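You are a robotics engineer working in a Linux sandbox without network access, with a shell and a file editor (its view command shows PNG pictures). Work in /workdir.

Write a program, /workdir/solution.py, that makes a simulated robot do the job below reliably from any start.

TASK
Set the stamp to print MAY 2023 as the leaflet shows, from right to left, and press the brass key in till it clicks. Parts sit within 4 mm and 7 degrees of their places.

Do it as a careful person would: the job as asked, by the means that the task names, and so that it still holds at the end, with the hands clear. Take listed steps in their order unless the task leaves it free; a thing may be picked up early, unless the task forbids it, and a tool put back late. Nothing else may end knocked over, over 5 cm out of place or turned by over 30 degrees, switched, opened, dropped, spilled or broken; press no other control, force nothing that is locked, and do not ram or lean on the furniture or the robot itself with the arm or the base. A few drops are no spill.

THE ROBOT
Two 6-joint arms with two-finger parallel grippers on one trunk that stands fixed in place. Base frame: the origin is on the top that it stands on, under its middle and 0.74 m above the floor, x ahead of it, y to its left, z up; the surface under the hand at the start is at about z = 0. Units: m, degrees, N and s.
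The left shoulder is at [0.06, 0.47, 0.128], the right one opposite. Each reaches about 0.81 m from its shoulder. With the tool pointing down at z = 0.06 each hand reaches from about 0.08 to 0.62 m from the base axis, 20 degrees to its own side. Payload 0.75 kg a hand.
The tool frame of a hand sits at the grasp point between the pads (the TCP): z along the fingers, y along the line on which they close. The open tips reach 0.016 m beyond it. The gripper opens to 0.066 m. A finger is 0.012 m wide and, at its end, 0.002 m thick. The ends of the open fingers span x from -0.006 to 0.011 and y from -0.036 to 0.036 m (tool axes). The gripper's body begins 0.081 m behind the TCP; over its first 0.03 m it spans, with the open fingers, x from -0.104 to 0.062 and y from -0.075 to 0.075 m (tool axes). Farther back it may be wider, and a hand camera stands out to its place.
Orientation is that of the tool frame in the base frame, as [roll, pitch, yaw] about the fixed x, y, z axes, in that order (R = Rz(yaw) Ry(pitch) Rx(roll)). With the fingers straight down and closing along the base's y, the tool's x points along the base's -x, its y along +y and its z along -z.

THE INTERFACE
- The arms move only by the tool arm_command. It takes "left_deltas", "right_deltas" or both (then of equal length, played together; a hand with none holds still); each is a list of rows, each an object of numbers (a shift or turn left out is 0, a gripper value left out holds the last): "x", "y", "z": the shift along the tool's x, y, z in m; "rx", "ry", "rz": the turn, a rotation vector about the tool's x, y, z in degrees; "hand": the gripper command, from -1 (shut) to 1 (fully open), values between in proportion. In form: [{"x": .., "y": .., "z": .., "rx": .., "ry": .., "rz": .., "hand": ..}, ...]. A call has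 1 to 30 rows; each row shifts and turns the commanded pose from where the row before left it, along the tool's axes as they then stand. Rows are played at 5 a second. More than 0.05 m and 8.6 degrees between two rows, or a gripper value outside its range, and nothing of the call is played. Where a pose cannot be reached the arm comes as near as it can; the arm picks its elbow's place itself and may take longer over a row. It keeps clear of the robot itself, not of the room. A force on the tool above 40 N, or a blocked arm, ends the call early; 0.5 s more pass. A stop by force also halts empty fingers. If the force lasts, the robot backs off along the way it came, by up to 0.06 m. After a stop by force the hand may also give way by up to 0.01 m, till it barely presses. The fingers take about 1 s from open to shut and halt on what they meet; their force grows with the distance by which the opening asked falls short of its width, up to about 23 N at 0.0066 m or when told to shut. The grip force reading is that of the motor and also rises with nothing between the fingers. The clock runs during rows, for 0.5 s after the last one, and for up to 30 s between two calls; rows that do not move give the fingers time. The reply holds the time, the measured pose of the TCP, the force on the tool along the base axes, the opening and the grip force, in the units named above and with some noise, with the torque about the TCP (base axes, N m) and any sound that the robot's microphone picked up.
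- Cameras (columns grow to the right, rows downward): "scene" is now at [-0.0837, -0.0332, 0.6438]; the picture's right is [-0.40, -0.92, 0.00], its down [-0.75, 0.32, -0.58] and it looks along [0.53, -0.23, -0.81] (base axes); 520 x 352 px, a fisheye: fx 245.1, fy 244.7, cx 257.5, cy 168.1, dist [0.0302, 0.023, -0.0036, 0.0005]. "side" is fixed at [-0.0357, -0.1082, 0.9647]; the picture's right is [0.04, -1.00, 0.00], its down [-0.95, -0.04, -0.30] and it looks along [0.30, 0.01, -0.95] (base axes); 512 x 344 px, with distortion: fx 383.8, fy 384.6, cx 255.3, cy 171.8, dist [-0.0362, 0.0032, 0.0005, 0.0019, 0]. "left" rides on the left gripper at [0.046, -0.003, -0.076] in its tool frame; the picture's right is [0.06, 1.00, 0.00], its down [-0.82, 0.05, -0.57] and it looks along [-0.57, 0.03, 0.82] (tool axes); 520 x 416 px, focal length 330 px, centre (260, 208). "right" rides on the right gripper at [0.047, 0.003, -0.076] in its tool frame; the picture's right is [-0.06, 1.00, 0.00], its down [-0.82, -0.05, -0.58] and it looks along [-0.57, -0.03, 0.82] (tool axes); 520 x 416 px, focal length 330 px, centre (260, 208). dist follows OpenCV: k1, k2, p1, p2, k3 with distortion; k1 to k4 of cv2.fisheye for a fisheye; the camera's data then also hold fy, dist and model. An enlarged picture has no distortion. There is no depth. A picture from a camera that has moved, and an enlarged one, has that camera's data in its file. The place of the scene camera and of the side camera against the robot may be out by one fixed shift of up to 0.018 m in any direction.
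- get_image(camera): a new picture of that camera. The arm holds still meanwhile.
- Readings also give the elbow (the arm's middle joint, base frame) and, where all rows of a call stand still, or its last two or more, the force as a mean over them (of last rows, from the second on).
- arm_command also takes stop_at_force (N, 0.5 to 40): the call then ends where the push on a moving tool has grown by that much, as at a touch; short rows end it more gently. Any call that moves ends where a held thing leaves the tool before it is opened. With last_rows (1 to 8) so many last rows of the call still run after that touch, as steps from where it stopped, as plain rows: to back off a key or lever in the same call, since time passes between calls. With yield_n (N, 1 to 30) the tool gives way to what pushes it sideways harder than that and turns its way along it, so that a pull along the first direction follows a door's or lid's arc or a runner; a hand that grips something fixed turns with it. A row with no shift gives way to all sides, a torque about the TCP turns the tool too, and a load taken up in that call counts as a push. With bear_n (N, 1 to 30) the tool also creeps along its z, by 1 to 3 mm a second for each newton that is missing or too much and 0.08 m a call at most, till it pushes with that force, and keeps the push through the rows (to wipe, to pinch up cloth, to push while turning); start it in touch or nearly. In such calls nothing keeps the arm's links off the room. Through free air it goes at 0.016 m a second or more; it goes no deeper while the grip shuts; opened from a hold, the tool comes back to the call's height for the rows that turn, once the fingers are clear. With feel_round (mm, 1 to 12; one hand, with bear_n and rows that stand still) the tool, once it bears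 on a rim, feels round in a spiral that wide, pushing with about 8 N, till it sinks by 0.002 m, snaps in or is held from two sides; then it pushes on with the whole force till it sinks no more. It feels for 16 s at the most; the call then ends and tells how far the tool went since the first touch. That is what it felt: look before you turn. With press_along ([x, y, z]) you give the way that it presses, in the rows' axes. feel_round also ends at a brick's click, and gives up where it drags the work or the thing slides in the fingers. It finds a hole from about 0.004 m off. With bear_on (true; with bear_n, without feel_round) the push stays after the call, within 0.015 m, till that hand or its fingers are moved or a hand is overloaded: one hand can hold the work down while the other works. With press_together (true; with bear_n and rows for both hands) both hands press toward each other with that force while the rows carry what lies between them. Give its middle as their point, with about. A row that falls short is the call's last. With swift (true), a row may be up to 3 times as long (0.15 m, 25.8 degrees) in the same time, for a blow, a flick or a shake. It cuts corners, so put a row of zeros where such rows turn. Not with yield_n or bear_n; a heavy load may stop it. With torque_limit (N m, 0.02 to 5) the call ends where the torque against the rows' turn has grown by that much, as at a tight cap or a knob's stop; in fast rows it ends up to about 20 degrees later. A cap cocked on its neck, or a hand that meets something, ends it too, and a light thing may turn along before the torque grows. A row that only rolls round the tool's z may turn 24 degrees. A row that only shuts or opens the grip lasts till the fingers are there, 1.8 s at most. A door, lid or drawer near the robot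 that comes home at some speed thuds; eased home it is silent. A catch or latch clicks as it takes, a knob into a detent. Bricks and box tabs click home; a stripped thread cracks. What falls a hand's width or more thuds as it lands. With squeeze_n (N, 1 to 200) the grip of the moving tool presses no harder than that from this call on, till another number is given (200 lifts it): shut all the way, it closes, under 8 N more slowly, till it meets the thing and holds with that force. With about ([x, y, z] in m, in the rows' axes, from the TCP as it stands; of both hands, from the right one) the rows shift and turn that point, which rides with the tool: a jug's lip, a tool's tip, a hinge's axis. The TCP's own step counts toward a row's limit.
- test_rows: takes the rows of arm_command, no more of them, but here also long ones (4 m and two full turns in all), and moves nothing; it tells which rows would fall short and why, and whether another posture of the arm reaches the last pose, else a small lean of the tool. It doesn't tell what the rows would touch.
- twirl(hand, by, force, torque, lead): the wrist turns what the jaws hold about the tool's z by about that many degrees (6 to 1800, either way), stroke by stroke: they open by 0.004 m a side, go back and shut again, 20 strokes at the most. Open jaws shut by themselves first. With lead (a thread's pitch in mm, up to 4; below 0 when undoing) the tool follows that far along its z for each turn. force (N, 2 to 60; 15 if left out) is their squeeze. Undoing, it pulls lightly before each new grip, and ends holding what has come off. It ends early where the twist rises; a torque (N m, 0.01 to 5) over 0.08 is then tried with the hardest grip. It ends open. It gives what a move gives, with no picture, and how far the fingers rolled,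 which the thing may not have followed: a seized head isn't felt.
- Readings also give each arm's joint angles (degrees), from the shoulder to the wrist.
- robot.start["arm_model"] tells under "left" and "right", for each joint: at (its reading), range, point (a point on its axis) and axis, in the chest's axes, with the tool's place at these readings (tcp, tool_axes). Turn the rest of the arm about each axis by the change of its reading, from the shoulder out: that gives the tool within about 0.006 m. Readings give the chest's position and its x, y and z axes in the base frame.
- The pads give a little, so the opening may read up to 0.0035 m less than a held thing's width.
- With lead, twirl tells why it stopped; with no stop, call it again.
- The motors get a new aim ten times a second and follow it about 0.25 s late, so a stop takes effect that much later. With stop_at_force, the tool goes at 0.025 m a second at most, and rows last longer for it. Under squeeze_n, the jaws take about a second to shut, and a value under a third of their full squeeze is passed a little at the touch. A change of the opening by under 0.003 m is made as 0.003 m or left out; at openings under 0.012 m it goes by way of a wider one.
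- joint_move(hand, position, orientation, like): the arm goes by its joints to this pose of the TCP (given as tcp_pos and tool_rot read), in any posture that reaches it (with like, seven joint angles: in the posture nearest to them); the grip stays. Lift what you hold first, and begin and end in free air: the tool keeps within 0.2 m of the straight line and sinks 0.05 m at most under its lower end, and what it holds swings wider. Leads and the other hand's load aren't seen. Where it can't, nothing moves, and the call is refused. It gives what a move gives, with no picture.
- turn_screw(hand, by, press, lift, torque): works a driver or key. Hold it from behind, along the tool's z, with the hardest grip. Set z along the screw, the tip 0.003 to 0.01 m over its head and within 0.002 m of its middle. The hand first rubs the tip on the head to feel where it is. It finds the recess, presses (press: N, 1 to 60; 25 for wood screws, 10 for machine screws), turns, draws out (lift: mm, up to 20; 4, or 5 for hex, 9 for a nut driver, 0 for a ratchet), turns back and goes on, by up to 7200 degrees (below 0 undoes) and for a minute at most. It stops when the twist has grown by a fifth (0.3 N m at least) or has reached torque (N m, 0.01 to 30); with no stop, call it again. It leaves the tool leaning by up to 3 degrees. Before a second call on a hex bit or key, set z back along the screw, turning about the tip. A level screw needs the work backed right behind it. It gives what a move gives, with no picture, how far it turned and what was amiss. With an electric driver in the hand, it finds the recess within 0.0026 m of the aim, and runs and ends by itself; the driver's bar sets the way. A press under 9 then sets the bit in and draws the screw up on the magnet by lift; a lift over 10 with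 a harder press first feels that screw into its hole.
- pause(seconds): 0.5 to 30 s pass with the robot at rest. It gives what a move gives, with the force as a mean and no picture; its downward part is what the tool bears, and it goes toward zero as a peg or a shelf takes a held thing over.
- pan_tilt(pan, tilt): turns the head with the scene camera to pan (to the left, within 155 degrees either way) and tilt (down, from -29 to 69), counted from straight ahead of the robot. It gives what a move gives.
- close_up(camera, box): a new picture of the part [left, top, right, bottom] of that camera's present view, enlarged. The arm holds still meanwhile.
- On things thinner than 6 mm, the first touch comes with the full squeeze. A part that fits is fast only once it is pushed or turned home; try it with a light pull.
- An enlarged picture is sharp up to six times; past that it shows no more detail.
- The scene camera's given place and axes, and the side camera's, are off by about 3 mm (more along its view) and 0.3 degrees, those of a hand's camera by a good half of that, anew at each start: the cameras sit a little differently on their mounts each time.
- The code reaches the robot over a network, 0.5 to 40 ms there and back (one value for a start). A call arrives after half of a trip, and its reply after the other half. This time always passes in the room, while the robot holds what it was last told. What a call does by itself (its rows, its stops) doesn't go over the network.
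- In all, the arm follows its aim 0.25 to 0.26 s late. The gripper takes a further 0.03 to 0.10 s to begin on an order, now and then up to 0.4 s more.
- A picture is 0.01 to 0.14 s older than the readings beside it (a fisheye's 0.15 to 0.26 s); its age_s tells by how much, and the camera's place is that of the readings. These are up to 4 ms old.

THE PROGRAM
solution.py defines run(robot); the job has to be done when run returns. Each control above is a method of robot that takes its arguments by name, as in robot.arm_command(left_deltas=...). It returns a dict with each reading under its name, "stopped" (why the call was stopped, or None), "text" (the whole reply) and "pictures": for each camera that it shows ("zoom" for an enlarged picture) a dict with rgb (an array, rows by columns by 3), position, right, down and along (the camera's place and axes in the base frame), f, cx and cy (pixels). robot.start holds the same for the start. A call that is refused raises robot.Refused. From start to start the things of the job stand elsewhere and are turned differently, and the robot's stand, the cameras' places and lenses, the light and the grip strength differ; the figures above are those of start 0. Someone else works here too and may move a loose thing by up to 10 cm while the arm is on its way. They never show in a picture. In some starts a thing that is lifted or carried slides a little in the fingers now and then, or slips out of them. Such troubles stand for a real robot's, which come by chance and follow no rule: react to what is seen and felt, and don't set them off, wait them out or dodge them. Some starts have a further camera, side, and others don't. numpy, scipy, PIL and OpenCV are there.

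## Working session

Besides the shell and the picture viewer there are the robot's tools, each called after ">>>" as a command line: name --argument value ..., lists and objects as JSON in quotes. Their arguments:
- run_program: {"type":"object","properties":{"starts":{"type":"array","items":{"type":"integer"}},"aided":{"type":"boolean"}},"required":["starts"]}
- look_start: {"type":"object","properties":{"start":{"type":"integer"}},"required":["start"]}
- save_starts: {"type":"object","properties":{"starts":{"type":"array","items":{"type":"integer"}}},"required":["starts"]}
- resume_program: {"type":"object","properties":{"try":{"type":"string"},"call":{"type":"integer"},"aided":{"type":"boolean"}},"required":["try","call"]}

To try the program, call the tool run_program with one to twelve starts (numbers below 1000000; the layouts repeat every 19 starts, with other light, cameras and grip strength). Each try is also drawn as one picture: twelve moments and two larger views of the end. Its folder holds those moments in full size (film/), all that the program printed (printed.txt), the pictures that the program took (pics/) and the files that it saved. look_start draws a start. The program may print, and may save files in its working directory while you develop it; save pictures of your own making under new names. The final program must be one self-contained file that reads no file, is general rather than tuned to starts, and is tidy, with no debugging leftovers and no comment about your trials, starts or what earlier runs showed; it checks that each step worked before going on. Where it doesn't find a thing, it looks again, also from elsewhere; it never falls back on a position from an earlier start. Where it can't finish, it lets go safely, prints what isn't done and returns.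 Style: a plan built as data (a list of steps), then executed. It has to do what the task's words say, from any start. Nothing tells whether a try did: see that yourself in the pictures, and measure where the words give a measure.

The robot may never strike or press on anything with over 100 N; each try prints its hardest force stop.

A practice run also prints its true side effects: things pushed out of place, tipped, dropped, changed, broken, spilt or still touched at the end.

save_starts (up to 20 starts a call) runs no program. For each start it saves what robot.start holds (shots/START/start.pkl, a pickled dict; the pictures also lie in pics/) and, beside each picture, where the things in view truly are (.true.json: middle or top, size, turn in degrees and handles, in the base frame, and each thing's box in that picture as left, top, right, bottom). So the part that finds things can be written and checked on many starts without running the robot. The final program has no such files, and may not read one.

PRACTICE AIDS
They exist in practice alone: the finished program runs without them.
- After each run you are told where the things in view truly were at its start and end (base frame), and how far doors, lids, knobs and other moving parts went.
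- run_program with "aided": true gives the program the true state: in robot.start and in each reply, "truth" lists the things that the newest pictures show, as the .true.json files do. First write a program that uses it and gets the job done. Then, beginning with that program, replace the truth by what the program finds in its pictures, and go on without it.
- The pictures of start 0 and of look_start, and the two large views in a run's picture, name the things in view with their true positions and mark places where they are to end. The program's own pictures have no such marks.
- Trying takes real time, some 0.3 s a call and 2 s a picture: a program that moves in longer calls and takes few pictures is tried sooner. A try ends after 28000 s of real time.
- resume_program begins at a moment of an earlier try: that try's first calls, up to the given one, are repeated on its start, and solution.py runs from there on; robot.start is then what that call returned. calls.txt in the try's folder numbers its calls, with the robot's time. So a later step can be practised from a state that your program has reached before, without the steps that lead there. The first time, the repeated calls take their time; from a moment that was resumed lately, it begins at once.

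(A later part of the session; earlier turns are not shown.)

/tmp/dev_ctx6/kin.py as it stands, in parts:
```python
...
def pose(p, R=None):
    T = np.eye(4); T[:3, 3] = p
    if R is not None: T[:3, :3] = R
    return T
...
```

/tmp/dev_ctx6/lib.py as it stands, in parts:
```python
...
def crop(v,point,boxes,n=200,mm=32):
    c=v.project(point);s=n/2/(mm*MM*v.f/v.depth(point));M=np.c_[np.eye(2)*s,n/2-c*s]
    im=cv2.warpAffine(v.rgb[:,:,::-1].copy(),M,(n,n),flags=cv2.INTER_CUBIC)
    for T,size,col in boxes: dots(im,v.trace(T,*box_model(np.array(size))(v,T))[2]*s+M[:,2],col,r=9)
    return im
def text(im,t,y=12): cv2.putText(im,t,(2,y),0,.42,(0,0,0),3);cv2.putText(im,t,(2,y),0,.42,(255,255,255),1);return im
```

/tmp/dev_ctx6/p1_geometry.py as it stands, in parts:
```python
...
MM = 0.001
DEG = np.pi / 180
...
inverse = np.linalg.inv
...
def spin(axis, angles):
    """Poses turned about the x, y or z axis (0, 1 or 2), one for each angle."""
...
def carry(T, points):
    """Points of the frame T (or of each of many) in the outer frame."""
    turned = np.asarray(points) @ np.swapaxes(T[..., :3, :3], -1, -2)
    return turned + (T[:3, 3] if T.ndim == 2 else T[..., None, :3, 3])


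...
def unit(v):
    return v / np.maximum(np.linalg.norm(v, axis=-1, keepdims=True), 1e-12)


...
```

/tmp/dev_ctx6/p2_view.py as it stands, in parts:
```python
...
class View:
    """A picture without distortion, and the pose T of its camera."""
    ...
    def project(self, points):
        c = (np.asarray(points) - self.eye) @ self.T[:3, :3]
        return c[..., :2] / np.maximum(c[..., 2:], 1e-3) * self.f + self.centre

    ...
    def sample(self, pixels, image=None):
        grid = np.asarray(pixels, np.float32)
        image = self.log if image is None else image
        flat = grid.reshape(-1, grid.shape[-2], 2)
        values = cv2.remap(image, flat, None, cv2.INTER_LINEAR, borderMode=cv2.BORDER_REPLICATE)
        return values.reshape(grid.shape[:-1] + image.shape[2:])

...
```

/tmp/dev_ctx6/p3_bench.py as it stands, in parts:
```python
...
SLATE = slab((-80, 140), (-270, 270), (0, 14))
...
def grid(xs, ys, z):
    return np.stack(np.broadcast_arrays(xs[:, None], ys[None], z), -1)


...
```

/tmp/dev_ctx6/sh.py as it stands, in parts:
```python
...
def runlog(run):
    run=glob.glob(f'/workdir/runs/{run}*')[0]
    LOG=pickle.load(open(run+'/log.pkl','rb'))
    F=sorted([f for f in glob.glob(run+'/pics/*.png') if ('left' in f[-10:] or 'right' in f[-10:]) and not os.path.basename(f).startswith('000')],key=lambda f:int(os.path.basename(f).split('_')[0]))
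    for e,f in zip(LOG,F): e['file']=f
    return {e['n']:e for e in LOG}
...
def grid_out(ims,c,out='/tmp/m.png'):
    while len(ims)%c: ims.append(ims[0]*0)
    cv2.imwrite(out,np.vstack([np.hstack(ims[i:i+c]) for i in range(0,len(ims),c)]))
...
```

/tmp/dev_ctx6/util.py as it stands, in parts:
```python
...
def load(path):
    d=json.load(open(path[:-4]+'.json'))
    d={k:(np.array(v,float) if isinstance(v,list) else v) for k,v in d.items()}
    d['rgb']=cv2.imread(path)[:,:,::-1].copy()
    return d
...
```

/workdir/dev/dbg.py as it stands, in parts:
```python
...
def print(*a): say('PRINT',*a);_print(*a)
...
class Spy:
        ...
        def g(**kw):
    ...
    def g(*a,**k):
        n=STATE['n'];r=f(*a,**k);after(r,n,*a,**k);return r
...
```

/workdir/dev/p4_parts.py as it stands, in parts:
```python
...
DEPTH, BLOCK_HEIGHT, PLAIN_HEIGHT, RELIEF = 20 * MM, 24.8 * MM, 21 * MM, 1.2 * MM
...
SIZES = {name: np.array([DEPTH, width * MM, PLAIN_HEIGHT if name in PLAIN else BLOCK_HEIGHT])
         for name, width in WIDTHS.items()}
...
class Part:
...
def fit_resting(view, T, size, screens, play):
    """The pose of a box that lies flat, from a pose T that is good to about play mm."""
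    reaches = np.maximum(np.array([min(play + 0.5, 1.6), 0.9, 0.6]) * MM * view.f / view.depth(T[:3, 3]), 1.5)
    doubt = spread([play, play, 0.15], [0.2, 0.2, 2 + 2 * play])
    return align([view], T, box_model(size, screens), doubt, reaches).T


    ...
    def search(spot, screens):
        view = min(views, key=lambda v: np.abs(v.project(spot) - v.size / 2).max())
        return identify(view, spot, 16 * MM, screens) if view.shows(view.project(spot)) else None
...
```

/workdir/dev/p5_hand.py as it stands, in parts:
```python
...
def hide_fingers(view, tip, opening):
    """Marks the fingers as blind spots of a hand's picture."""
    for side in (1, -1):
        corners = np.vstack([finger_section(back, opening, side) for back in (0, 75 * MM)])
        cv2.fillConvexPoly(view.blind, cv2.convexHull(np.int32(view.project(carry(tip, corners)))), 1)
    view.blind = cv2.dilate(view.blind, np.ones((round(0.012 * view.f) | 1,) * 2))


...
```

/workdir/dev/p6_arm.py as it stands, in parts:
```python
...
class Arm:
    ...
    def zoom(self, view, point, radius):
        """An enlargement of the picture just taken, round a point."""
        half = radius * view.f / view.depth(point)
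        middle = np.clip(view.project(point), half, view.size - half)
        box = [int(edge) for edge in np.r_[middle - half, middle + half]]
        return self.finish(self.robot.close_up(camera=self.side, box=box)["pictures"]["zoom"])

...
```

>>> run_program --starts '[62,52,45,48,49,56]' --aided true

```text
start 62: the program ran to its end; ended at 864 s after 691 calls; force stops 0; side effects: none; picture: runs/030_start62/film.png
truly, at the start (base frame, m): letter m block middle [0.189, -0.028, 0.01], turned 77.0 degrees; letter a block middle [0.396, 0.132, 0.027], turned 97.0 degrees; letter y block middle [0.227, -0.228, 0.027], turned 174.0 degrees; blank spacer middle [0.39, -0.088, 0.025], turned 174.0 degrees; figure two block middle [0.432, -0.033, 0.027], turned 155.0 degrees; figure zero block middle [0.432, -0.139, 0.027], turned 174.0 degrees; figure two block middle [0.266, 0.054, 0.027], turned -107.0 degrees; figure three block middle [0.207, -0.285, 0.013], turned -57.0 degrees; locking key middle [0.269, -0.385, 0.007], turned 5.0 degrees; cloth middle [0.436, 0.675, 0.019], its own corners [[0.515, 0.665, 0.001], [0.471, 0.584, 0.003], [0.328, 0.61, 0.022], [0.46, 0.732, 0.003]], 23% lying open; letter n block middle [0.33, -0.255, 0.027], turned -91.0 degrees; letter j block middle [0.39, -0.255, 0.027], turned -89.0 degrees; ink pad block middle [0.26, 0.672, 0.013], turned -90.0 degrees; red ink pad lid middle [0.175, 0.597, 0.008], turned -73.0 degrees; blue ink pad lid middle [0.175, 0.672, 0.008], turned -88.0 degrees; figure four block middle [0.33, 0.16, 0.027], turned -92.0 degrees
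truly, at the end (base frame, m): letter m block middle [0.3, -0.131, 0.047], turned -90.0 degrees; letter a block middle [0.3, -0.112, 0.047], turned -90.0 degrees; letter y block middle [0.299, -0.095, 0.047], turned -90.0 degrees; blank spacer middle [0.3, -0.082, 0.045], turned -90.0 degrees; figure two block middle [0.299, -0.043, 0.047], turned -90.0 degrees; figure zero block middle [0.3, -0.057, 0.047], turned -90.0 degrees; figure two block middle [0.3, -0.071, 0.047], turned -90.0 degrees; figure three block middle [0.3, -0.03, 0.047], turned -90.0 degrees; locking key middle [0.3, -0.015, 0.045], turned 90.0 degrees; letter n block middle [0.33, -0.255, 0.027], turned -91.0 degrees; red ink pad lid middle [0.175, 0.597, 0.008], turned -73.0 degrees; letter j block middle [0.39, -0.255, 0.027], turned -89.0 degrees; ink pad block middle [0.26, 0.672, 0.013], turned -90.0 degrees; blue ink pad lid middle [0.175, 0.672, 0.008], turned -88.0 degrees; letter u block middle [0.27, 0.16, 0.027], turned -87.0 degrees; figure four block middle [0.33, 0.16, 0.027], turned -92.0 degrees
The key does not click; turning it over
The stamp is set to MAY 2023 and locked.
sim 864 calls 691 real 1371 cpu 87 MB 392

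start 52: the program ran to its end; ended at 1339 s after 1043 calls; force stops 0; side effects: none; picture: runs/030_start52/film.png
truly, at the start (base frame, m): letter m block middle [0.301, -0.086, 0.027], turned 62.0 degrees; letter a block middle [0.375, -0.2, 0.01], turned 113.0 degrees; letter y block middle [0.088, -0.039, 0.008], turned 119.0 degrees; blank spacer middle [0.272, 0.027, 0.025], turned 97.0 degrees; figure two block middle [0.278, -0.362, 0.007], turned 110.0 degrees; figure zero block middle [0.361, -0.153, 0.007], turned 146.0 degrees; figure two block middle [0.104, 0.107, 0.007], turned -84.0 degrees; figure three block middle [0.378, 0.081, 0.01], turned 96.0 degrees; locking key middle [0.193, -0.387, 0.007], turned -17.0 degrees; cloth middle [0.336, 0.675, 0.019], its own corners [[0.416, 0.665, 0.001], [0.372, 0.584, 0.003], [0.228, 0.609, 0.022], [0.361, 0.732, 0.003]], 23% lying open; letter j block middle [0.29, -0.255, 0.027], turned -89.0 degrees; letter n block middle [0.23, -0.255, 0.027], turned -91.0 degrees; ink pad block middle [0.16, 0.672, 0.013], turned -90.0 degrees; figure four block middle [0.23, 0.16, 0.027], turned -92.0 degrees; red ink pad lid middle [0.075, 0.597, 0.008], turned -73.0 degrees; type holder middle [0.2, -0.075, 0.03], turned -90.0 degrees
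truly, at the end (base frame, m): letter m block middle [0.2, -0.131, 0.047], turned -90.0 degrees; letter a block middle [0.2, -0.112, 0.047], turned -90.0 degrees; letter y block middle [0.2, -0.095, 0.047], turned -90.0 degrees; blank spacer middle [0.2, -0.082, 0.045], turned -90.0 degrees; figure two block middle [0.2, -0.071, 0.047], turned -90.0 degrees; figure zero block middle [0.2, -0.057, 0.047], turned 90.0 degrees; figure two block middle [0.2, -0.043, 0.047], turned -90.0 degrees; figure three block middle [0.2, -0.03, 0.047], turned -90.0 degrees; locking key middle [0.2, -0.015, 0.045], turned -90.0 degrees; letter j block middle [0.29, -0.255, 0.027], turned -89.0 degrees; letter n block middle [0.23, -0.255, 0.027], turned -91.0 degrees; cloth middle [0.336, 0.675, 0.019], its own corners [[0.416, 0.665, 0.001], [0.372, 0.584, 0.003], [0.228, 0.609, 0.022], [0.361, 0.732, 0.003]], 23% lying open; red ink pad lid middle [0.075, 0.597, 0.008], turned -73.0 degrees; ink pad block middle [0.16, 0.672, 0.013], turned -90.0 degrees; figure four block middle [0.23, 0.16, 0.027], turned -92.0 degrees; letter u block middle [0.17, 0.16, 0.027], turned -88.0 degrees
the 3 is not where it was; looking again
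The key does not click; turning it over
The stamp is set to MAY 2023 and locked.
sim 1339 calls 1043 real 1847 cpu 155 MB 399

start 45: the program ran to its end; ended at 720 s after 601 calls; force stops 0; side effects: none; picture: runs/030_start45/film.png
truly, at the start (base frame, m): letter m block middle [0.411, 0.152, 0.027], turned 123.0 degrees; letter a block middle [0.385, -0.103, 0.027], turned -82.0 degrees; letter y block middle [0.338, -0.16, 0.027], turned -10.0 degrees; blank spacer middle [0.297, 0.11, 0.025], turned -134.0 degrees; figure two block middle [0.18, -0.069, 0.007], turned -95.0 degrees; figure zero block middle [0.466, -0.114, 0.01], turned -61.0 degrees; figure two block middle [0.365, 0.159, 0.027], turned 159.0 degrees; figure three block middle [0.437, 0.107, 0.027], turned -28.0 degrees; locking key middle [0.185, -0.155, 0.007], turned 89.0 degrees; letter n block middle [0.33, -0.205, 0.027], turned -91.0 degrees; figure four block middle [0.33, 0.21, 0.027], turned -92.0 degrees; letter j block middle [0.39, -0.205, 0.027], turned -89.0 degrees; letter u block middle [0.27, 0.21, 0.027], turned -87.0 degrees; type holder middle [0.3, -0.025, 0.03], turned -90.0 degrees; typesetting slate middle [0.33, -0.025, 0.011], turned -90.0 degrees; stamp leaflet middle [0.597, 0.012, 0.133], turned -93.0 degrees
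truly, at the end (base frame, m): letter m block middle [0.3, -0.082, 0.047], turned -90.0 degrees; letter a block middle [0.3, -0.062, 0.047], turned -90.0 degrees; letter y block middle [0.3, -0.045, 0.047], turned -90.0 degrees; blank spacer middle [0.301, -0.033, 0.045], turned 90.0 degrees; figure two block middle [0.301, 0.007, 0.047], turned -90.0 degrees; figure zero block middle [0.301, -0.007, 0.047], turned 90.0 degrees; figure two block middle [0.301, -0.021, 0.047], turned -90.0 degrees; figure three block middle [0.301, 0.02, 0.047], turned -90.0 degrees; locking key middle [0.3, 0.034, 0.045], turned 90.0 degrees; letter u block middle [0.27, 0.21, 0.027], turned -87.0 degrees; figure four block middle [0.33, 0.21, 0.027], turned -92.0 degrees; letter n block middle [0.33, -0.205, 0.027], turned -91.0 degrees; red ink pad lid middle [0.175, 0.647, 0.008], turned -73.0 degrees; letter j block middle [0.39, -0.205, 0.027], turned -89.0 degrees; ink pad block middle [0.26, 0.722, 0.013], turned -90.0 degrees; blue ink pad lid middle [0.175, 0.722, 0.008], turned -88.0 degrees
The stamp is set to MAY 2023 and locked.
sim 720 calls 601 real 1180 cpu 77 MB 392

start 48: the program ran to its end; ended at 1005 s after 781 calls; force stops 0; side effects: none; picture: runs/030_start48/film.png
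truly, at the start (base frame, m): letter m block middle [0.19, -0.022, 0.027], turned 39.0 degrees; letter a block middle [0.34, -0.109, 0.027], turned -128.0 degrees; letter y block middle [0.339, -0.279, 0.027], turned -58.0 degrees; blank spacer middle [0.365, 0.028, 0.025], turned 97.0 degrees; figure two block middle [0.132, -0.226, 0.01], turned -99.0 degrees; figure zero block middle [0.293, 0.04, 0.027], turned 122.0 degrees; figure two block middle [0.194, -0.067, 0.027], turned 177.0 degrees; figure three block middle [0.156, -0.279, 0.013], turned 115.0 degrees; locking key middle [0.156, -0.183, 0.007], turned -110.0 degrees; letter n block middle [0.28, -0.205, 0.027], turned -91.0 degrees; letter j block middle [0.34, -0.205, 0.027], turned -89.0 degrees; cloth middle [0.386, 0.725, 0.019], its own corners [[0.466, 0.715, 0.001], [0.422, 0.634, 0.003], [0.278, 0.659, 0.022], [0.411, 0.782, 0.003]], 23% lying open; figure four block middle [0.28, 0.21, 0.027], turned -92.0 degrees; letter u block middle [0.22, 0.21, 0.027], turned -88.0 degrees; ink pad block middle [0.21, 0.722, 0.013], turned -90.0 degrees; red ink pad lid middle [0.125, 0.647, 0.008], turned -73.0 degrees
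truly, at the end (base frame, m): letter m block middle [0.25, -0.082, 0.047], turned -90.0 degrees; letter a block middle [0.25, -0.062, 0.047], turned -90.0 degrees; letter y block middle [0.25, -0.045, 0.047], turned -90.0 degrees; blank spacer middle [0.25, -0.033, 0.045], turned 90.0 degrees; figure two block middle [0.25, 0.007, 0.047], turned -90.0 degrees; figure zero block middle [0.25, -0.007, 0.047], turned -90.0 degrees; figure two block middle [0.25, -0.021, 0.047], turned -90.0 degrees; figure three block middle [0.25, 0.02, 0.047], turned -90.0 degrees; locking key middle [0.25, 0.034, 0.045], turned -90.0 degrees; figure four block middle [0.28, 0.21, 0.027], turned -92.0 degrees; letter n block middle [0.28, -0.205, 0.027], turned -91.0 degrees; letter u block middle [0.22, 0.21, 0.027], turned -88.0 degrees; letter j block middle [0.34, -0.205, 0.027], turned -89.0 degrees; red ink pad lid middle [0.125, 0.647, 0.008], turned -73.0 degrees; ink pad block middle [0.21, 0.722, 0.013], turned -90.0 degrees; cloth middle [0.386, 0.725, 0.019], its own corners [[0.466, 0.715, 0.001], [0.422, 0.634, 0.003], [0.278, 0.659, 0.022], [0.411, 0.782, 0.003]], 23% lying open
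the left arm was stopped: stopped in row 2 (left hand): the held thing left the tool; the commanded pose is now the measured one; looking again
the spacer is not where it was; looking again
the spacer is not where it was; looking again
The key does not click; turning it over
The stamp is set to MAY 2023 and locked.
sim 1005 calls 781 real 1600 cpu 200 MB 396

start 49: the program ran to its end; ended at 779 s after 620 calls; force stops 0; side effects: none; picture: runs/030_start49/film.png
truly, at the start (base frame, m): letter m block middle [0.194, 0.037, 0.027], turned 107.0 degrees; letter a block middle [0.136, -0.21, 0.013], turned 151.0 degrees; letter y block middle [0.154, -0.044, 0.013], turned 65.0 degrees; figure two block middle [0.127, -0.104, 0.007], turned -78.0 degrees; figure zero block middle [0.354, -0.338, 0.027], turned -177.0 degrees; figure two block middle [0.386, -0.07, 0.027], turned 15.0 degrees; figure three block middle [0.358, -0.119, 0.027], turned 152.0 degrees; locking key middle [0.157, -0.315, 0.007], turned -177.0 degrees; type holder middle [0.25, -0.075, 0.03], turned -90.0 degrees; typesetting slate middle [0.28, -0.075, 0.011], turned -90.0 degrees; figure four block middle [0.28, 0.16, 0.027], turned -92.0 degrees; letter u block middle [0.22, 0.16, 0.027], turned -87.0 degrees; letter n block middle [0.28, -0.255, 0.027], turned -91.0 degrees; letter j block middle [0.34, -0.255, 0.027], turned -89.0 degrees; stamp leaflet middle [0.557, -0.103, 0.133], turned -91.0 degrees
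truly, at the end (base frame, m): letter m block middle [0.25, -0.132, 0.047], turned -90.0 degrees; letter a block middle [0.25, -0.112, 0.047], turned -90.0 degrees; letter y block middle [0.25, -0.095, 0.047], turned -90.0 degrees; blank spacer middle [0.25, -0.083, 0.045], turned -90.0 degrees; figure two block middle [0.25, -0.043, 0.047], turned -90.0 degrees; figure zero block middle [0.25, -0.057, 0.047], turned -90.0 degrees; figure two block middle [0.25, -0.071, 0.047], turned -90.0 degrees; figure three block middle [0.25, -0.03, 0.047], turned -90.0 degrees; locking key middle [0.25, -0.016, 0.045], turned 90.0 degrees; letter n block middle [0.28, -0.255, 0.027], turned -91.0 degrees; letter j block middle [0.34, -0.255, 0.027], turned -89.0 degrees; red ink pad lid middle [0.125, 0.597, 0.008], turned -73.0 degrees; ink pad block middle [0.21, 0.672, 0.013], turned -90.0 degrees; cloth middle [0.386, 0.675, 0.019], its own corners [[0.465, 0.665, 0.001], [0.421, 0.584, 0.003], [0.278, 0.609, 0.022], [0.41, 0.732, 0.003]], 23% lying open; figure four block middle [0.28, 0.16, 0.027], turned -92.0 degrees; letter u block middle [0.22, 0.16, 0.027], turned -87.0 degrees
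The spacer does not stand in its place; setting it again
the 2 is not where it was; looking again
The stamp is set to MAY 2023 and locked.
sim 779 calls 620 real 1309 cpu 99 MB 390

start 56: the program ran to its end; ended at 975 s after 763 calls; force stops 0; side effects: none; picture: runs/030_start56/film.png
truly, at the start (base frame, m): letter m block middle [0.413, 0.129, 0.027], turned -58.0 degrees; letter a block middle [0.379, 0.09, 0.027], turned 107.0 degrees; letter y block middle [0.286, -0.13, 0.027], turned -88.0 degrees; blank spacer middle [0.226, -0.062, 0.025], turned -67.0 degrees; figure two block middle [0.364, 0.043, 0.027], turned -20.0 degrees; figure zero block middle [0.191, -0.296, 0.013], turned 49.0 degrees; figure two block middle [0.266, 0.098, 0.027], turned 96.0 degrees; figure three block middle [0.187, 0.108, 0.006], turned 131.0 degrees; locking key middle [0.203, -0.174, 0.01], turned -177.0 degrees; figure four block middle [0.33, 0.21, 0.027], turned -92.0 degrees; letter u block middle [0.27, 0.21, 0.027], turned -88.0 degrees; letter n block middle [0.33, -0.205, 0.027], turned -91.0 degrees; letter j block middle [0.39, -0.205, 0.027], turned -89.0 degrees; type holder middle [0.3, -0.025, 0.03], turned -90.0 degrees; typesetting slate middle [0.33, -0.025, 0.011], turned -90.0 degrees; stamp leaflet middle [0.6, 0.004, 0.133], turned -86.0 degrees
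truly, at the end (base frame, m): letter m block middle [0.3, -0.082, 0.047], turned -90.0 degrees; letter a block middle [0.3, -0.062, 0.047], turned -90.0 degrees; letter y block middle [0.3, -0.045, 0.047], turned -90.0 degrees; blank spacer middle [0.3, -0.032, 0.045], turned 90.0 degrees; figure two block middle [0.3, -0.021, 0.047], turned -90.0 degrees; figure zero block middle [0.3, -0.007, 0.047], turned -90.0 degrees; figure two block middle [0.3, 0.007, 0.047], turned -90.0 degrees; figure three block middle [0.3, 0.02, 0.047], turned -90.0 degrees; locking key middle [0.3, 0.034, 0.045], turned -90.0 degrees; letter u block middle [0.27, 0.21, 0.027], turned -88.0 degrees; figure four block middle [0.33, 0.21, 0.027], turned -92.0 degrees; red ink pad lid middle [0.175, 0.647, 0.008], turned -73.0 degrees; letter n block middle [0.33, -0.205, 0.027], turned -91.0 degrees; letter j block middle [0.39, -0.205, 0.027], turned -89.0 degrees; ink pad block middle [0.26, 0.722, 0.013], turned -90.0 degrees; blue ink pad lid middle [0.175, 0.722, 0.008], turned -88.0 degrees
the key is not where it was; looking again
The key does not click; turning it over
The stamp is set to MAY 2023 and locked.
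sim 975 calls 763 real 1487 cpu 117 MB 394
```

```bash
cd /workdir/dev; cat > zz.py <<'E'
# gather inspect zooms with truth
from sh import *
import re
def gather(names,runs=('027','028','029','03')):
  out=[]
  for d in [r for a in runs for r in sorted(glob.glob(f'/workdir/runs/{a}*'))]:
    if not os.path.exists(d+'/log.pkl'): continue
    L=runlog(os.path.basename(d));Z_={int(os.path.basename(f).split('_')[0]):f for f in glob.glob(d+'/pics/*zoom.png')}
    for l in open(d+'/dbg.txt'):
        m=re.search(r'#(\d+)\] inspect \w+ \w+ -> (\w+) (\S+) up \[(.*?)\] \[(.*?)\].* tilt (\d+) yaw (\S+)',l)
        if not m or m[2] not in names: continue
        e=L.get(int(m[1])-1)
        if not e: continue
        n=int(os.path.basename(e['file']).split('_')[0])+1
        T,f,c,pt=e['zooms'][0]
        out.append(dict(run=os.path.basename(d),n=int(m[1]),name=m[2],file=Z_[n],T=T,e=e,place=np.array(m[5].split(),float)*MM,tilt=int(m[6]),yaw=float(m[7])))
  return out
def zview(g):
    v=View(load(g['file']),g['T']);hide_fingers(v,g['e']['tip'],g['e']['opening']);v.log-=g['e']['tint'];return v
if __name__=='__main__':
    G=gather(('key','spacer'));ims=[]
    for name in('key','spacer'):
        for t in(0,180):
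            S=[g for g in G if g['name']==name and abs(g['tilt']-t)<10];print(name,t,len(S))
            ims+=[text(crop(zview(g),g['place'],[],260,19),f"{name} {t} {g['run'][-7:]}") for g in (S*6)[::max(1,len(S)//6)][:6]]
    grid_out(ims,6)
E
python3 zz.py; python3 - <<'E'
import json,glob
for s in range(19):
    T={}
    for f in sorted(glob.glob(f'/workdir/shots/{s}/pics/*.true.json')):
        d=json.load(open(f))
        for t in (d if isinstance(d,list) else d['things']): T[t['name']]=t
    print(s,[(k[-6:],T[k].get('tilt'),round(T[k]['centre'][2]*1e3)) for k in T if 'spacer' in k or 'key' in k or 'zero' in k],end=' | ')
print(T['blank spacer'],T['locking key'],T['figure zero block'])
E
```

```text
0 [('spacer', 90, 5), (' block', 0, 13), ('ng key', 90, 7)] | 1 [('spacer', 0, 25), (' block', 90, 7), ('ng key', 90, 10)] | 2 [('spacer', 90, 5), (' block', 0, 27), ('ng key', 90, 21)] | 3 [('spacer', 0, 25), (' block', 0, 27), ('ng key', 90, 21)] | 4 [('spacer', 0, 25), (' block', 0, 27), ('ng key', 180, 11)] | 5 [('spacer', 0, 25), (' block', 0, 27), ('ng key', 90, 7)] | 6 [('spacer', 0, 25), (' block', 0, 27), ('ng key', 90, 7)] | 7 [('spacer', 0, 25), (' block', 90, 10), ('ng key', 90, 7)] | 8 [('spacer', 0, 25), (' block', 0, 13), ('ng key', 90, 21)] | 9 [('spacer', 0, 25), (' block', 0, 27), ('ng key', 90, 21)] | 10 [('spacer', 0, 25), (' block', 0, 27), ('ng key', 90, 7)] | 11 [('spacer', 0, 11), (' block', 0, 27), ('ng key', 90, 7)] | 12 [('spacer', 0, 25), (' block', 0, 13), ('ng key', 90, 7)] | 13 [('spacer', 90, 5), (' block', 90, 7), ('ng key', 90, 21)] | 14 [('spacer', 0, 25), (' block', 90, 7), ('ng key', 90, 7)] | 15 [('spacer', 0, 25), (' block', 0, 27), ('ng key', 90, 21)] | 16 [('spacer', 90, 5), (' block', 0, 27), ('ng key', 90, 21)] | 17 [('spacer',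 0, 25), (' block', 90, 10), ('ng key', 90, 21)] | 18 [('spacer', 0, 25), (' block', 0, 13), ('ng key', 90, 10)] | {'name': 'blank spacer', 'centre': [0.226, -0.062, 0.025], 'size': [0.009, 0.02, 0.021], 'yaw': -67.0, 'tilt': 0, 'foot_top_z': [0.014, 0.035], 'box': [263, 195, 270, 205]} {'name': 'locking key', 'centre': [0.203, -0.174, 0.01], 'size': [0.014, 0.02, 0.021], 'yaw': -177.0, 'tilt': 90, 'foot_top_z': [0.0, 0.02], 'box': [280, 240, 291, 250]} {'name': 'figure zero block', 'centre': [0.191, -0.296, 0.013], 'size': [0.014, 0.02, 0.026], 'yaw': 49.0, 'tilt': 0, 'foot_top_z': [0.0, 0.026], 'box': [306, 288, 317, 296]}Traceback (most recent call last):
  File "/workdir/dev/zz.py", line 21, in <module>
    G=gather(('key','spacer'));ims=[]
  File "/workdir/dev/zz.py", line 16, in gather
    out.append(dict(run=os.path.basename(d),n=int(m[1]),name=m[2],file=Z_[n],T=T,e=e,place=np.array(m[5].split(),float)*MM,tilt=int(m[6]),yaw=float(m[7])))
                                                                       ~~^^^
KeyError: 227
```

View /tmp/m.png

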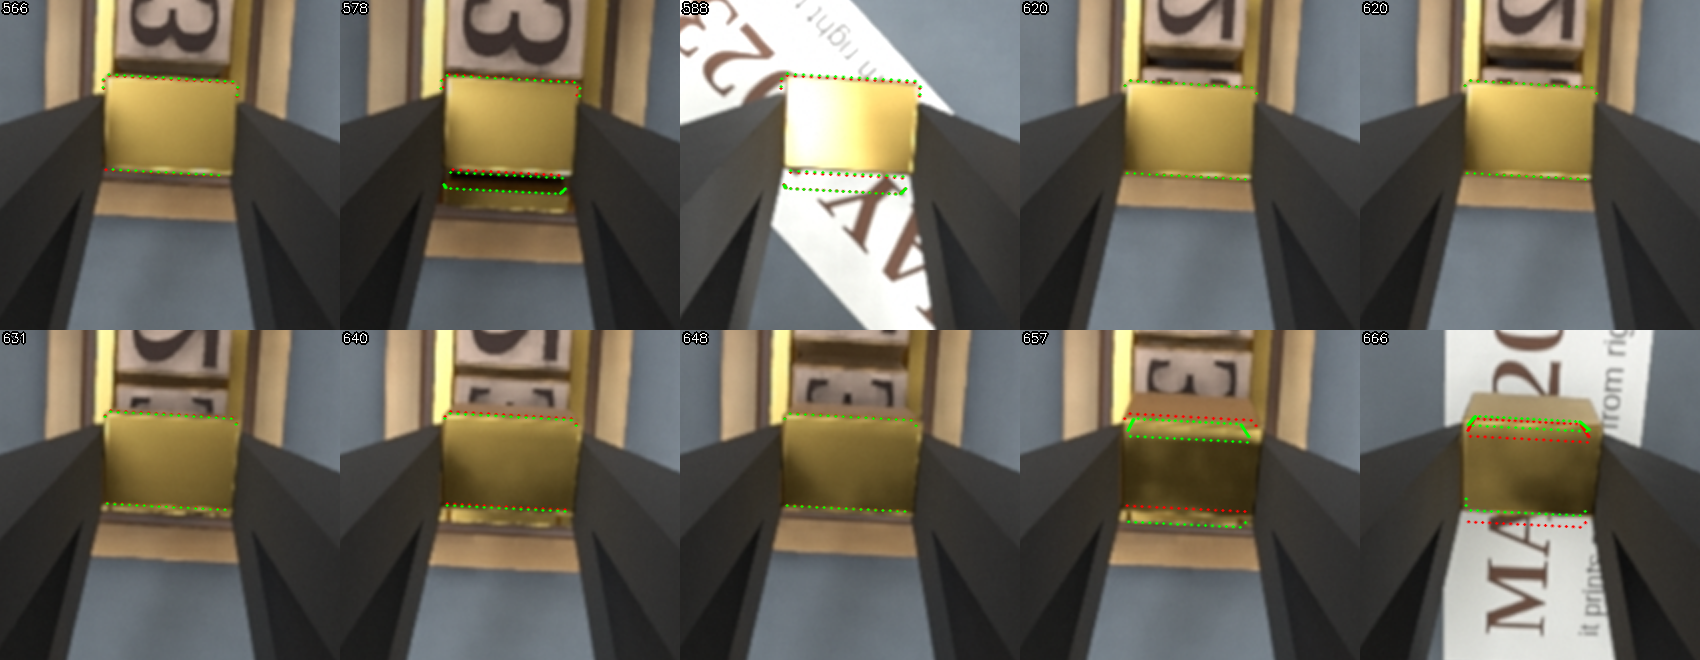

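```bash
cd /workdir/dev; for d in ../runs/030*; do echo $d $(ls $d/pics/*.png | wc -l) $(python3 -c "import pickle;print(len(pickle.load(open('$d/log.pkl','rb'))))"); done; sed -i "s/        T,f,c,pt=e\['zooms'\]\[0\]/        if n not in Z_: continue\n        T,f,c,pt=e['zooms'][0]/; s/if not e: continue/if not e or 'file' not in e: continue/" zz.py; python3 zz.py; df -h /workdir | tail -1
```

```text
../runs/030_start45 155 110
../runs/030_start48 212 135
../runs/030_start49 169 114
../runs/030_start52 248 180
../runs/030_start56 191 133
../runs/030_start62 170 123
key 0 16
key 180 29
spacer 0 20
spacer 180 2
/dev/vda        252G  3.6G   78G   5% /
```

View /tmp/m.png

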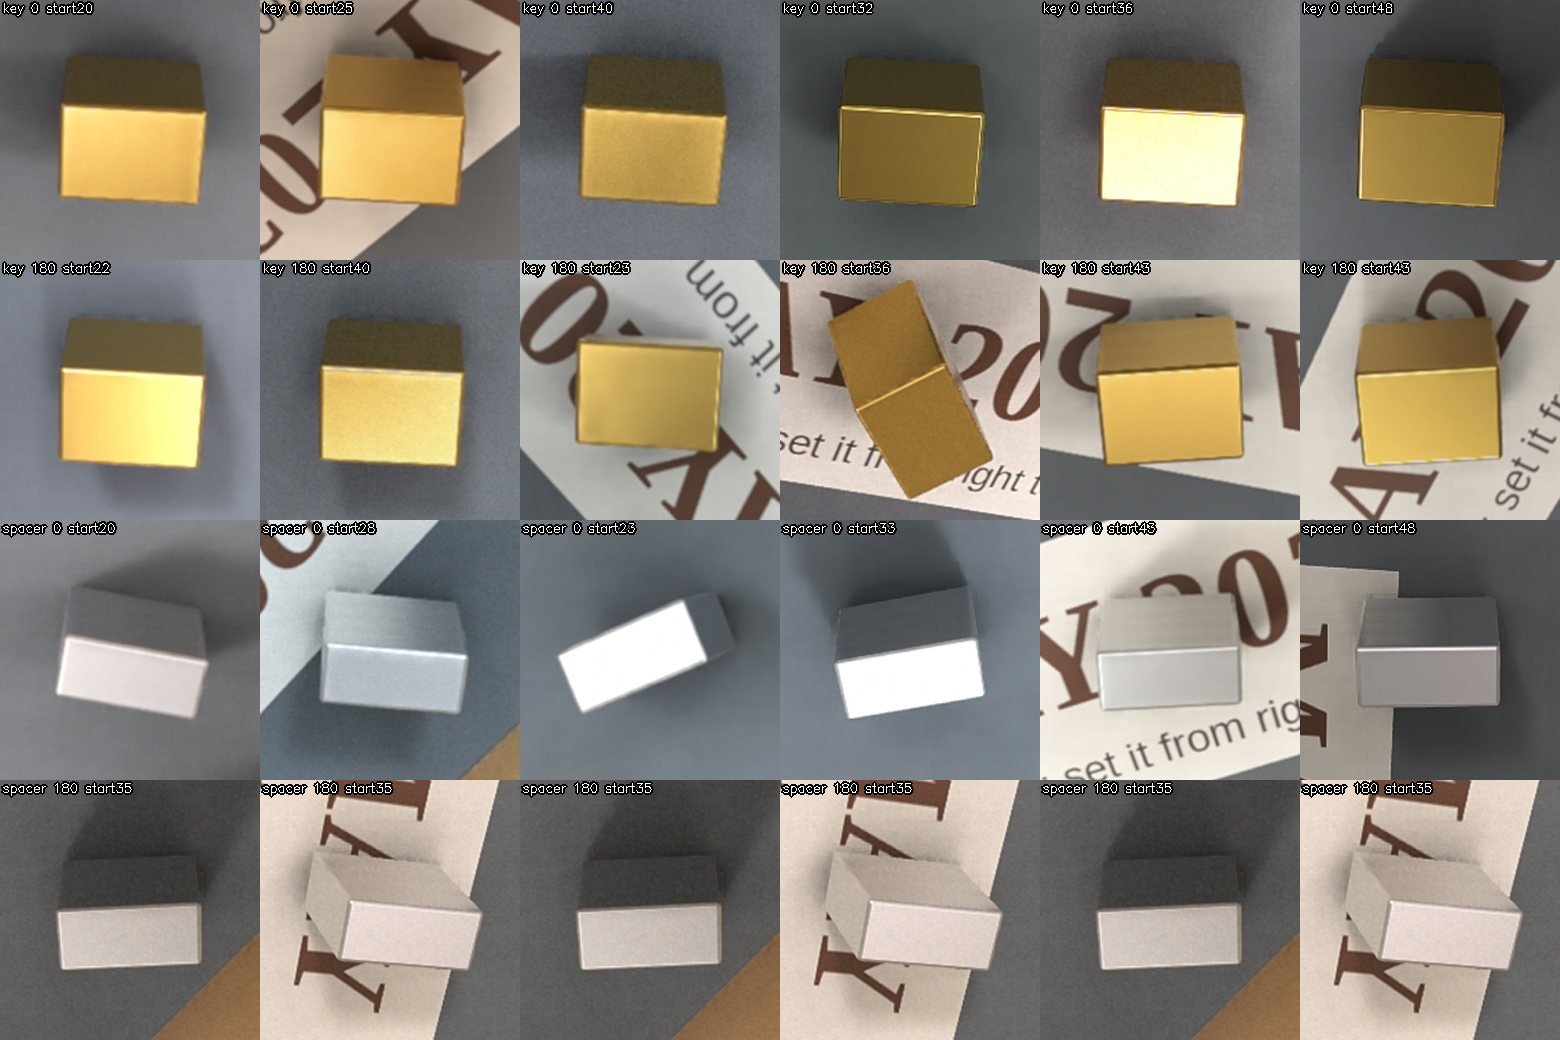

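```bash
cd /workdir/dev; cat > z0.py <<'E'
from zz import *
G=[g for g in gather(('0',)) if g['tilt']<5];print(len(G))
R=[]
xs=np.arange(11,-11.01,-.1)*MM;ys=np.arange(8,-8.01,-.1)*MM
for g in G:
    v=zview(g);T=pose(g['place'])@spin(2,(g['yaw']+90)*DEG)
    T=fit_resting(v,T,SIZES['0'],[SLATE],.7)
    P=v.project(carry(T,grid(xs,ys,BLOCK_HEIGHT/2+RELIEF)))
    im=v.sample(P,v.rgb.astype(np.float32)).mean(-1);im=(im-np.percentile(im,10))/(np.percentile(im,85)-np.percentile(im,10))
    look=(inverse(T)@np.r_[v.eye,1])[:3];R.append(im);g['look']=unit(look)
R=np.array(R);pickle.dump((R,[g['look'] for g in G]),open('/tmp/z0.pkl','wb'))
m=R.mean(0)
ims=[np.uint8(np.clip(r*200,0,255)) for r in list(R[:16])+[m,.5+2*(m-m[::-1,::-1])]]
grid_out(ims,9)
print(np.array([g['look'] for g in G]).T)
E
python3 z0.py
```

```text
16
[[ 0.01 -0.04 -0.01 -0.03  0.01  0.07  0.02 -0.01 -0.   -0.04  0.   -0.    0.04 -0.03  0.02 -0.03]
 [-0.38  0.6  -0.38  0.36  0.12 -0.6   0.36  0.37  0.37  0.38 -0.37 -0.35  0.36 -0.37  0.11  0.37]
 [ 0.93  0.8   0.92  0.93  0.99  0.8   0.93  0.93  0.93  0.93  0.93  0.94  0.93  0.93  0.99  0.93]]
```

View /tmp/m.png

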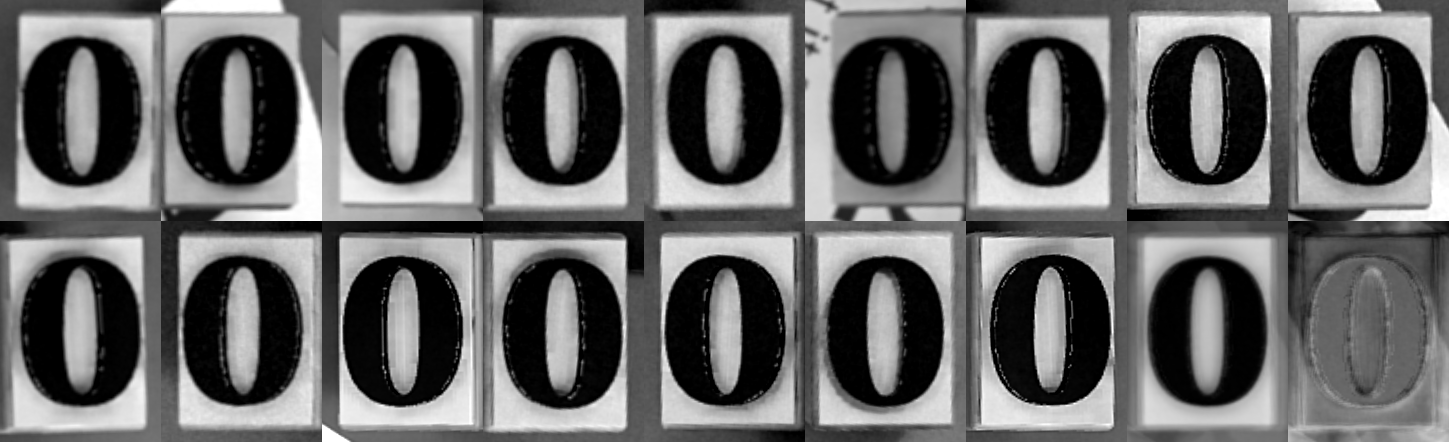

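```bash
cd /workdir/dev; cat > z1.py <<'E'
from lib import *
R,look=pickle.load(open('/tmp/z0.pkl','rb'))
out=[]
for r,l in zip(R,look):
    # ink centroid, counter centroid, cap edges along x
    ink=r<.5;n,lab,st,cen=cv2.connectedComponentsWithStats(np.uint8(ink));k=lab[110,45] or lab[110,115];ring=lab==k
    ring=cv2.morphologyEx(np.uint8(ring),cv2.MORPH_CLOSE,np.ones((5,5)))
    c=max(cv2.findContours(ring,cv2.RETR_EXTERNAL,cv2.CHAIN_APPROX_NONE)[0],key=len);full=cv2.drawContours(ring*0,[c],0,1,-1)
    hole=full&~ring;yo=np.argwhere(full).mean(0);yh=np.argwhere(hole).mean(0)
    col=cv2.GaussianBlur(r[:,50:110].mean(1)[:,None],(1,0),1)[:,0];d=np.abs(np.gradient(col));top=d[:22].argmax();bot=198+d[198:].argmax()
    w=full.sum(1).astype(float);y=np.arange(len(w))-yo[0];sk=(w*y**3).sum()/w.sum()/((w*y*y).sum()/w.sum())**1.5
    wh=hole.sum(1).astype(float);y=np.arange(len(w))-yh[0];skh=(wh*y**3).sum()/wh.sum()/((wh*y*y).sum()/wh.sum())**1.5
    out.append([l[0]*10,(yh[0]-yo[0])*.1,(yo[0]-(top+bot)/2)*.1,sk*100,skh*100])
np.set_printoptions(precision=3);print(np.array(out).T)
E
python3 z1.py
```

```text
[[ 0.112 -0.355 -0.051 -0.25   0.1    0.687  0.199 -0.115 -0.022 -0.364  0.044 -0.025  0.412 -0.304  0.21  -0.324]
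 [-0.01   0.006 -0.008  0.298 -0.208  0.128 -0.011  0.016  0.003 -0.106 -0.092  0.02   0.074  0.105  0.118 -0.095]
 [-0.06  -0.054  0.002 -0.869 -0.295  0.252 -0.231 -0.239 -0.028 -0.435 -0.301 -0.072 -0.442  0.048  0.435 -0.383]
 [ 0.36   0.759  0.362  0.505  0.182  0.479  0.402 -0.206 -0.046 -0.784  0.075  0.138 -2.522 -0.062 -1.117 -0.307]
 [-0.286  1.852 -0.487 -0.899 -0.099  3.25  -0.828  0.869  0.788 -2.669 -0.4   -0.054 -2.595  1.267  2.427 -3.292]]
```

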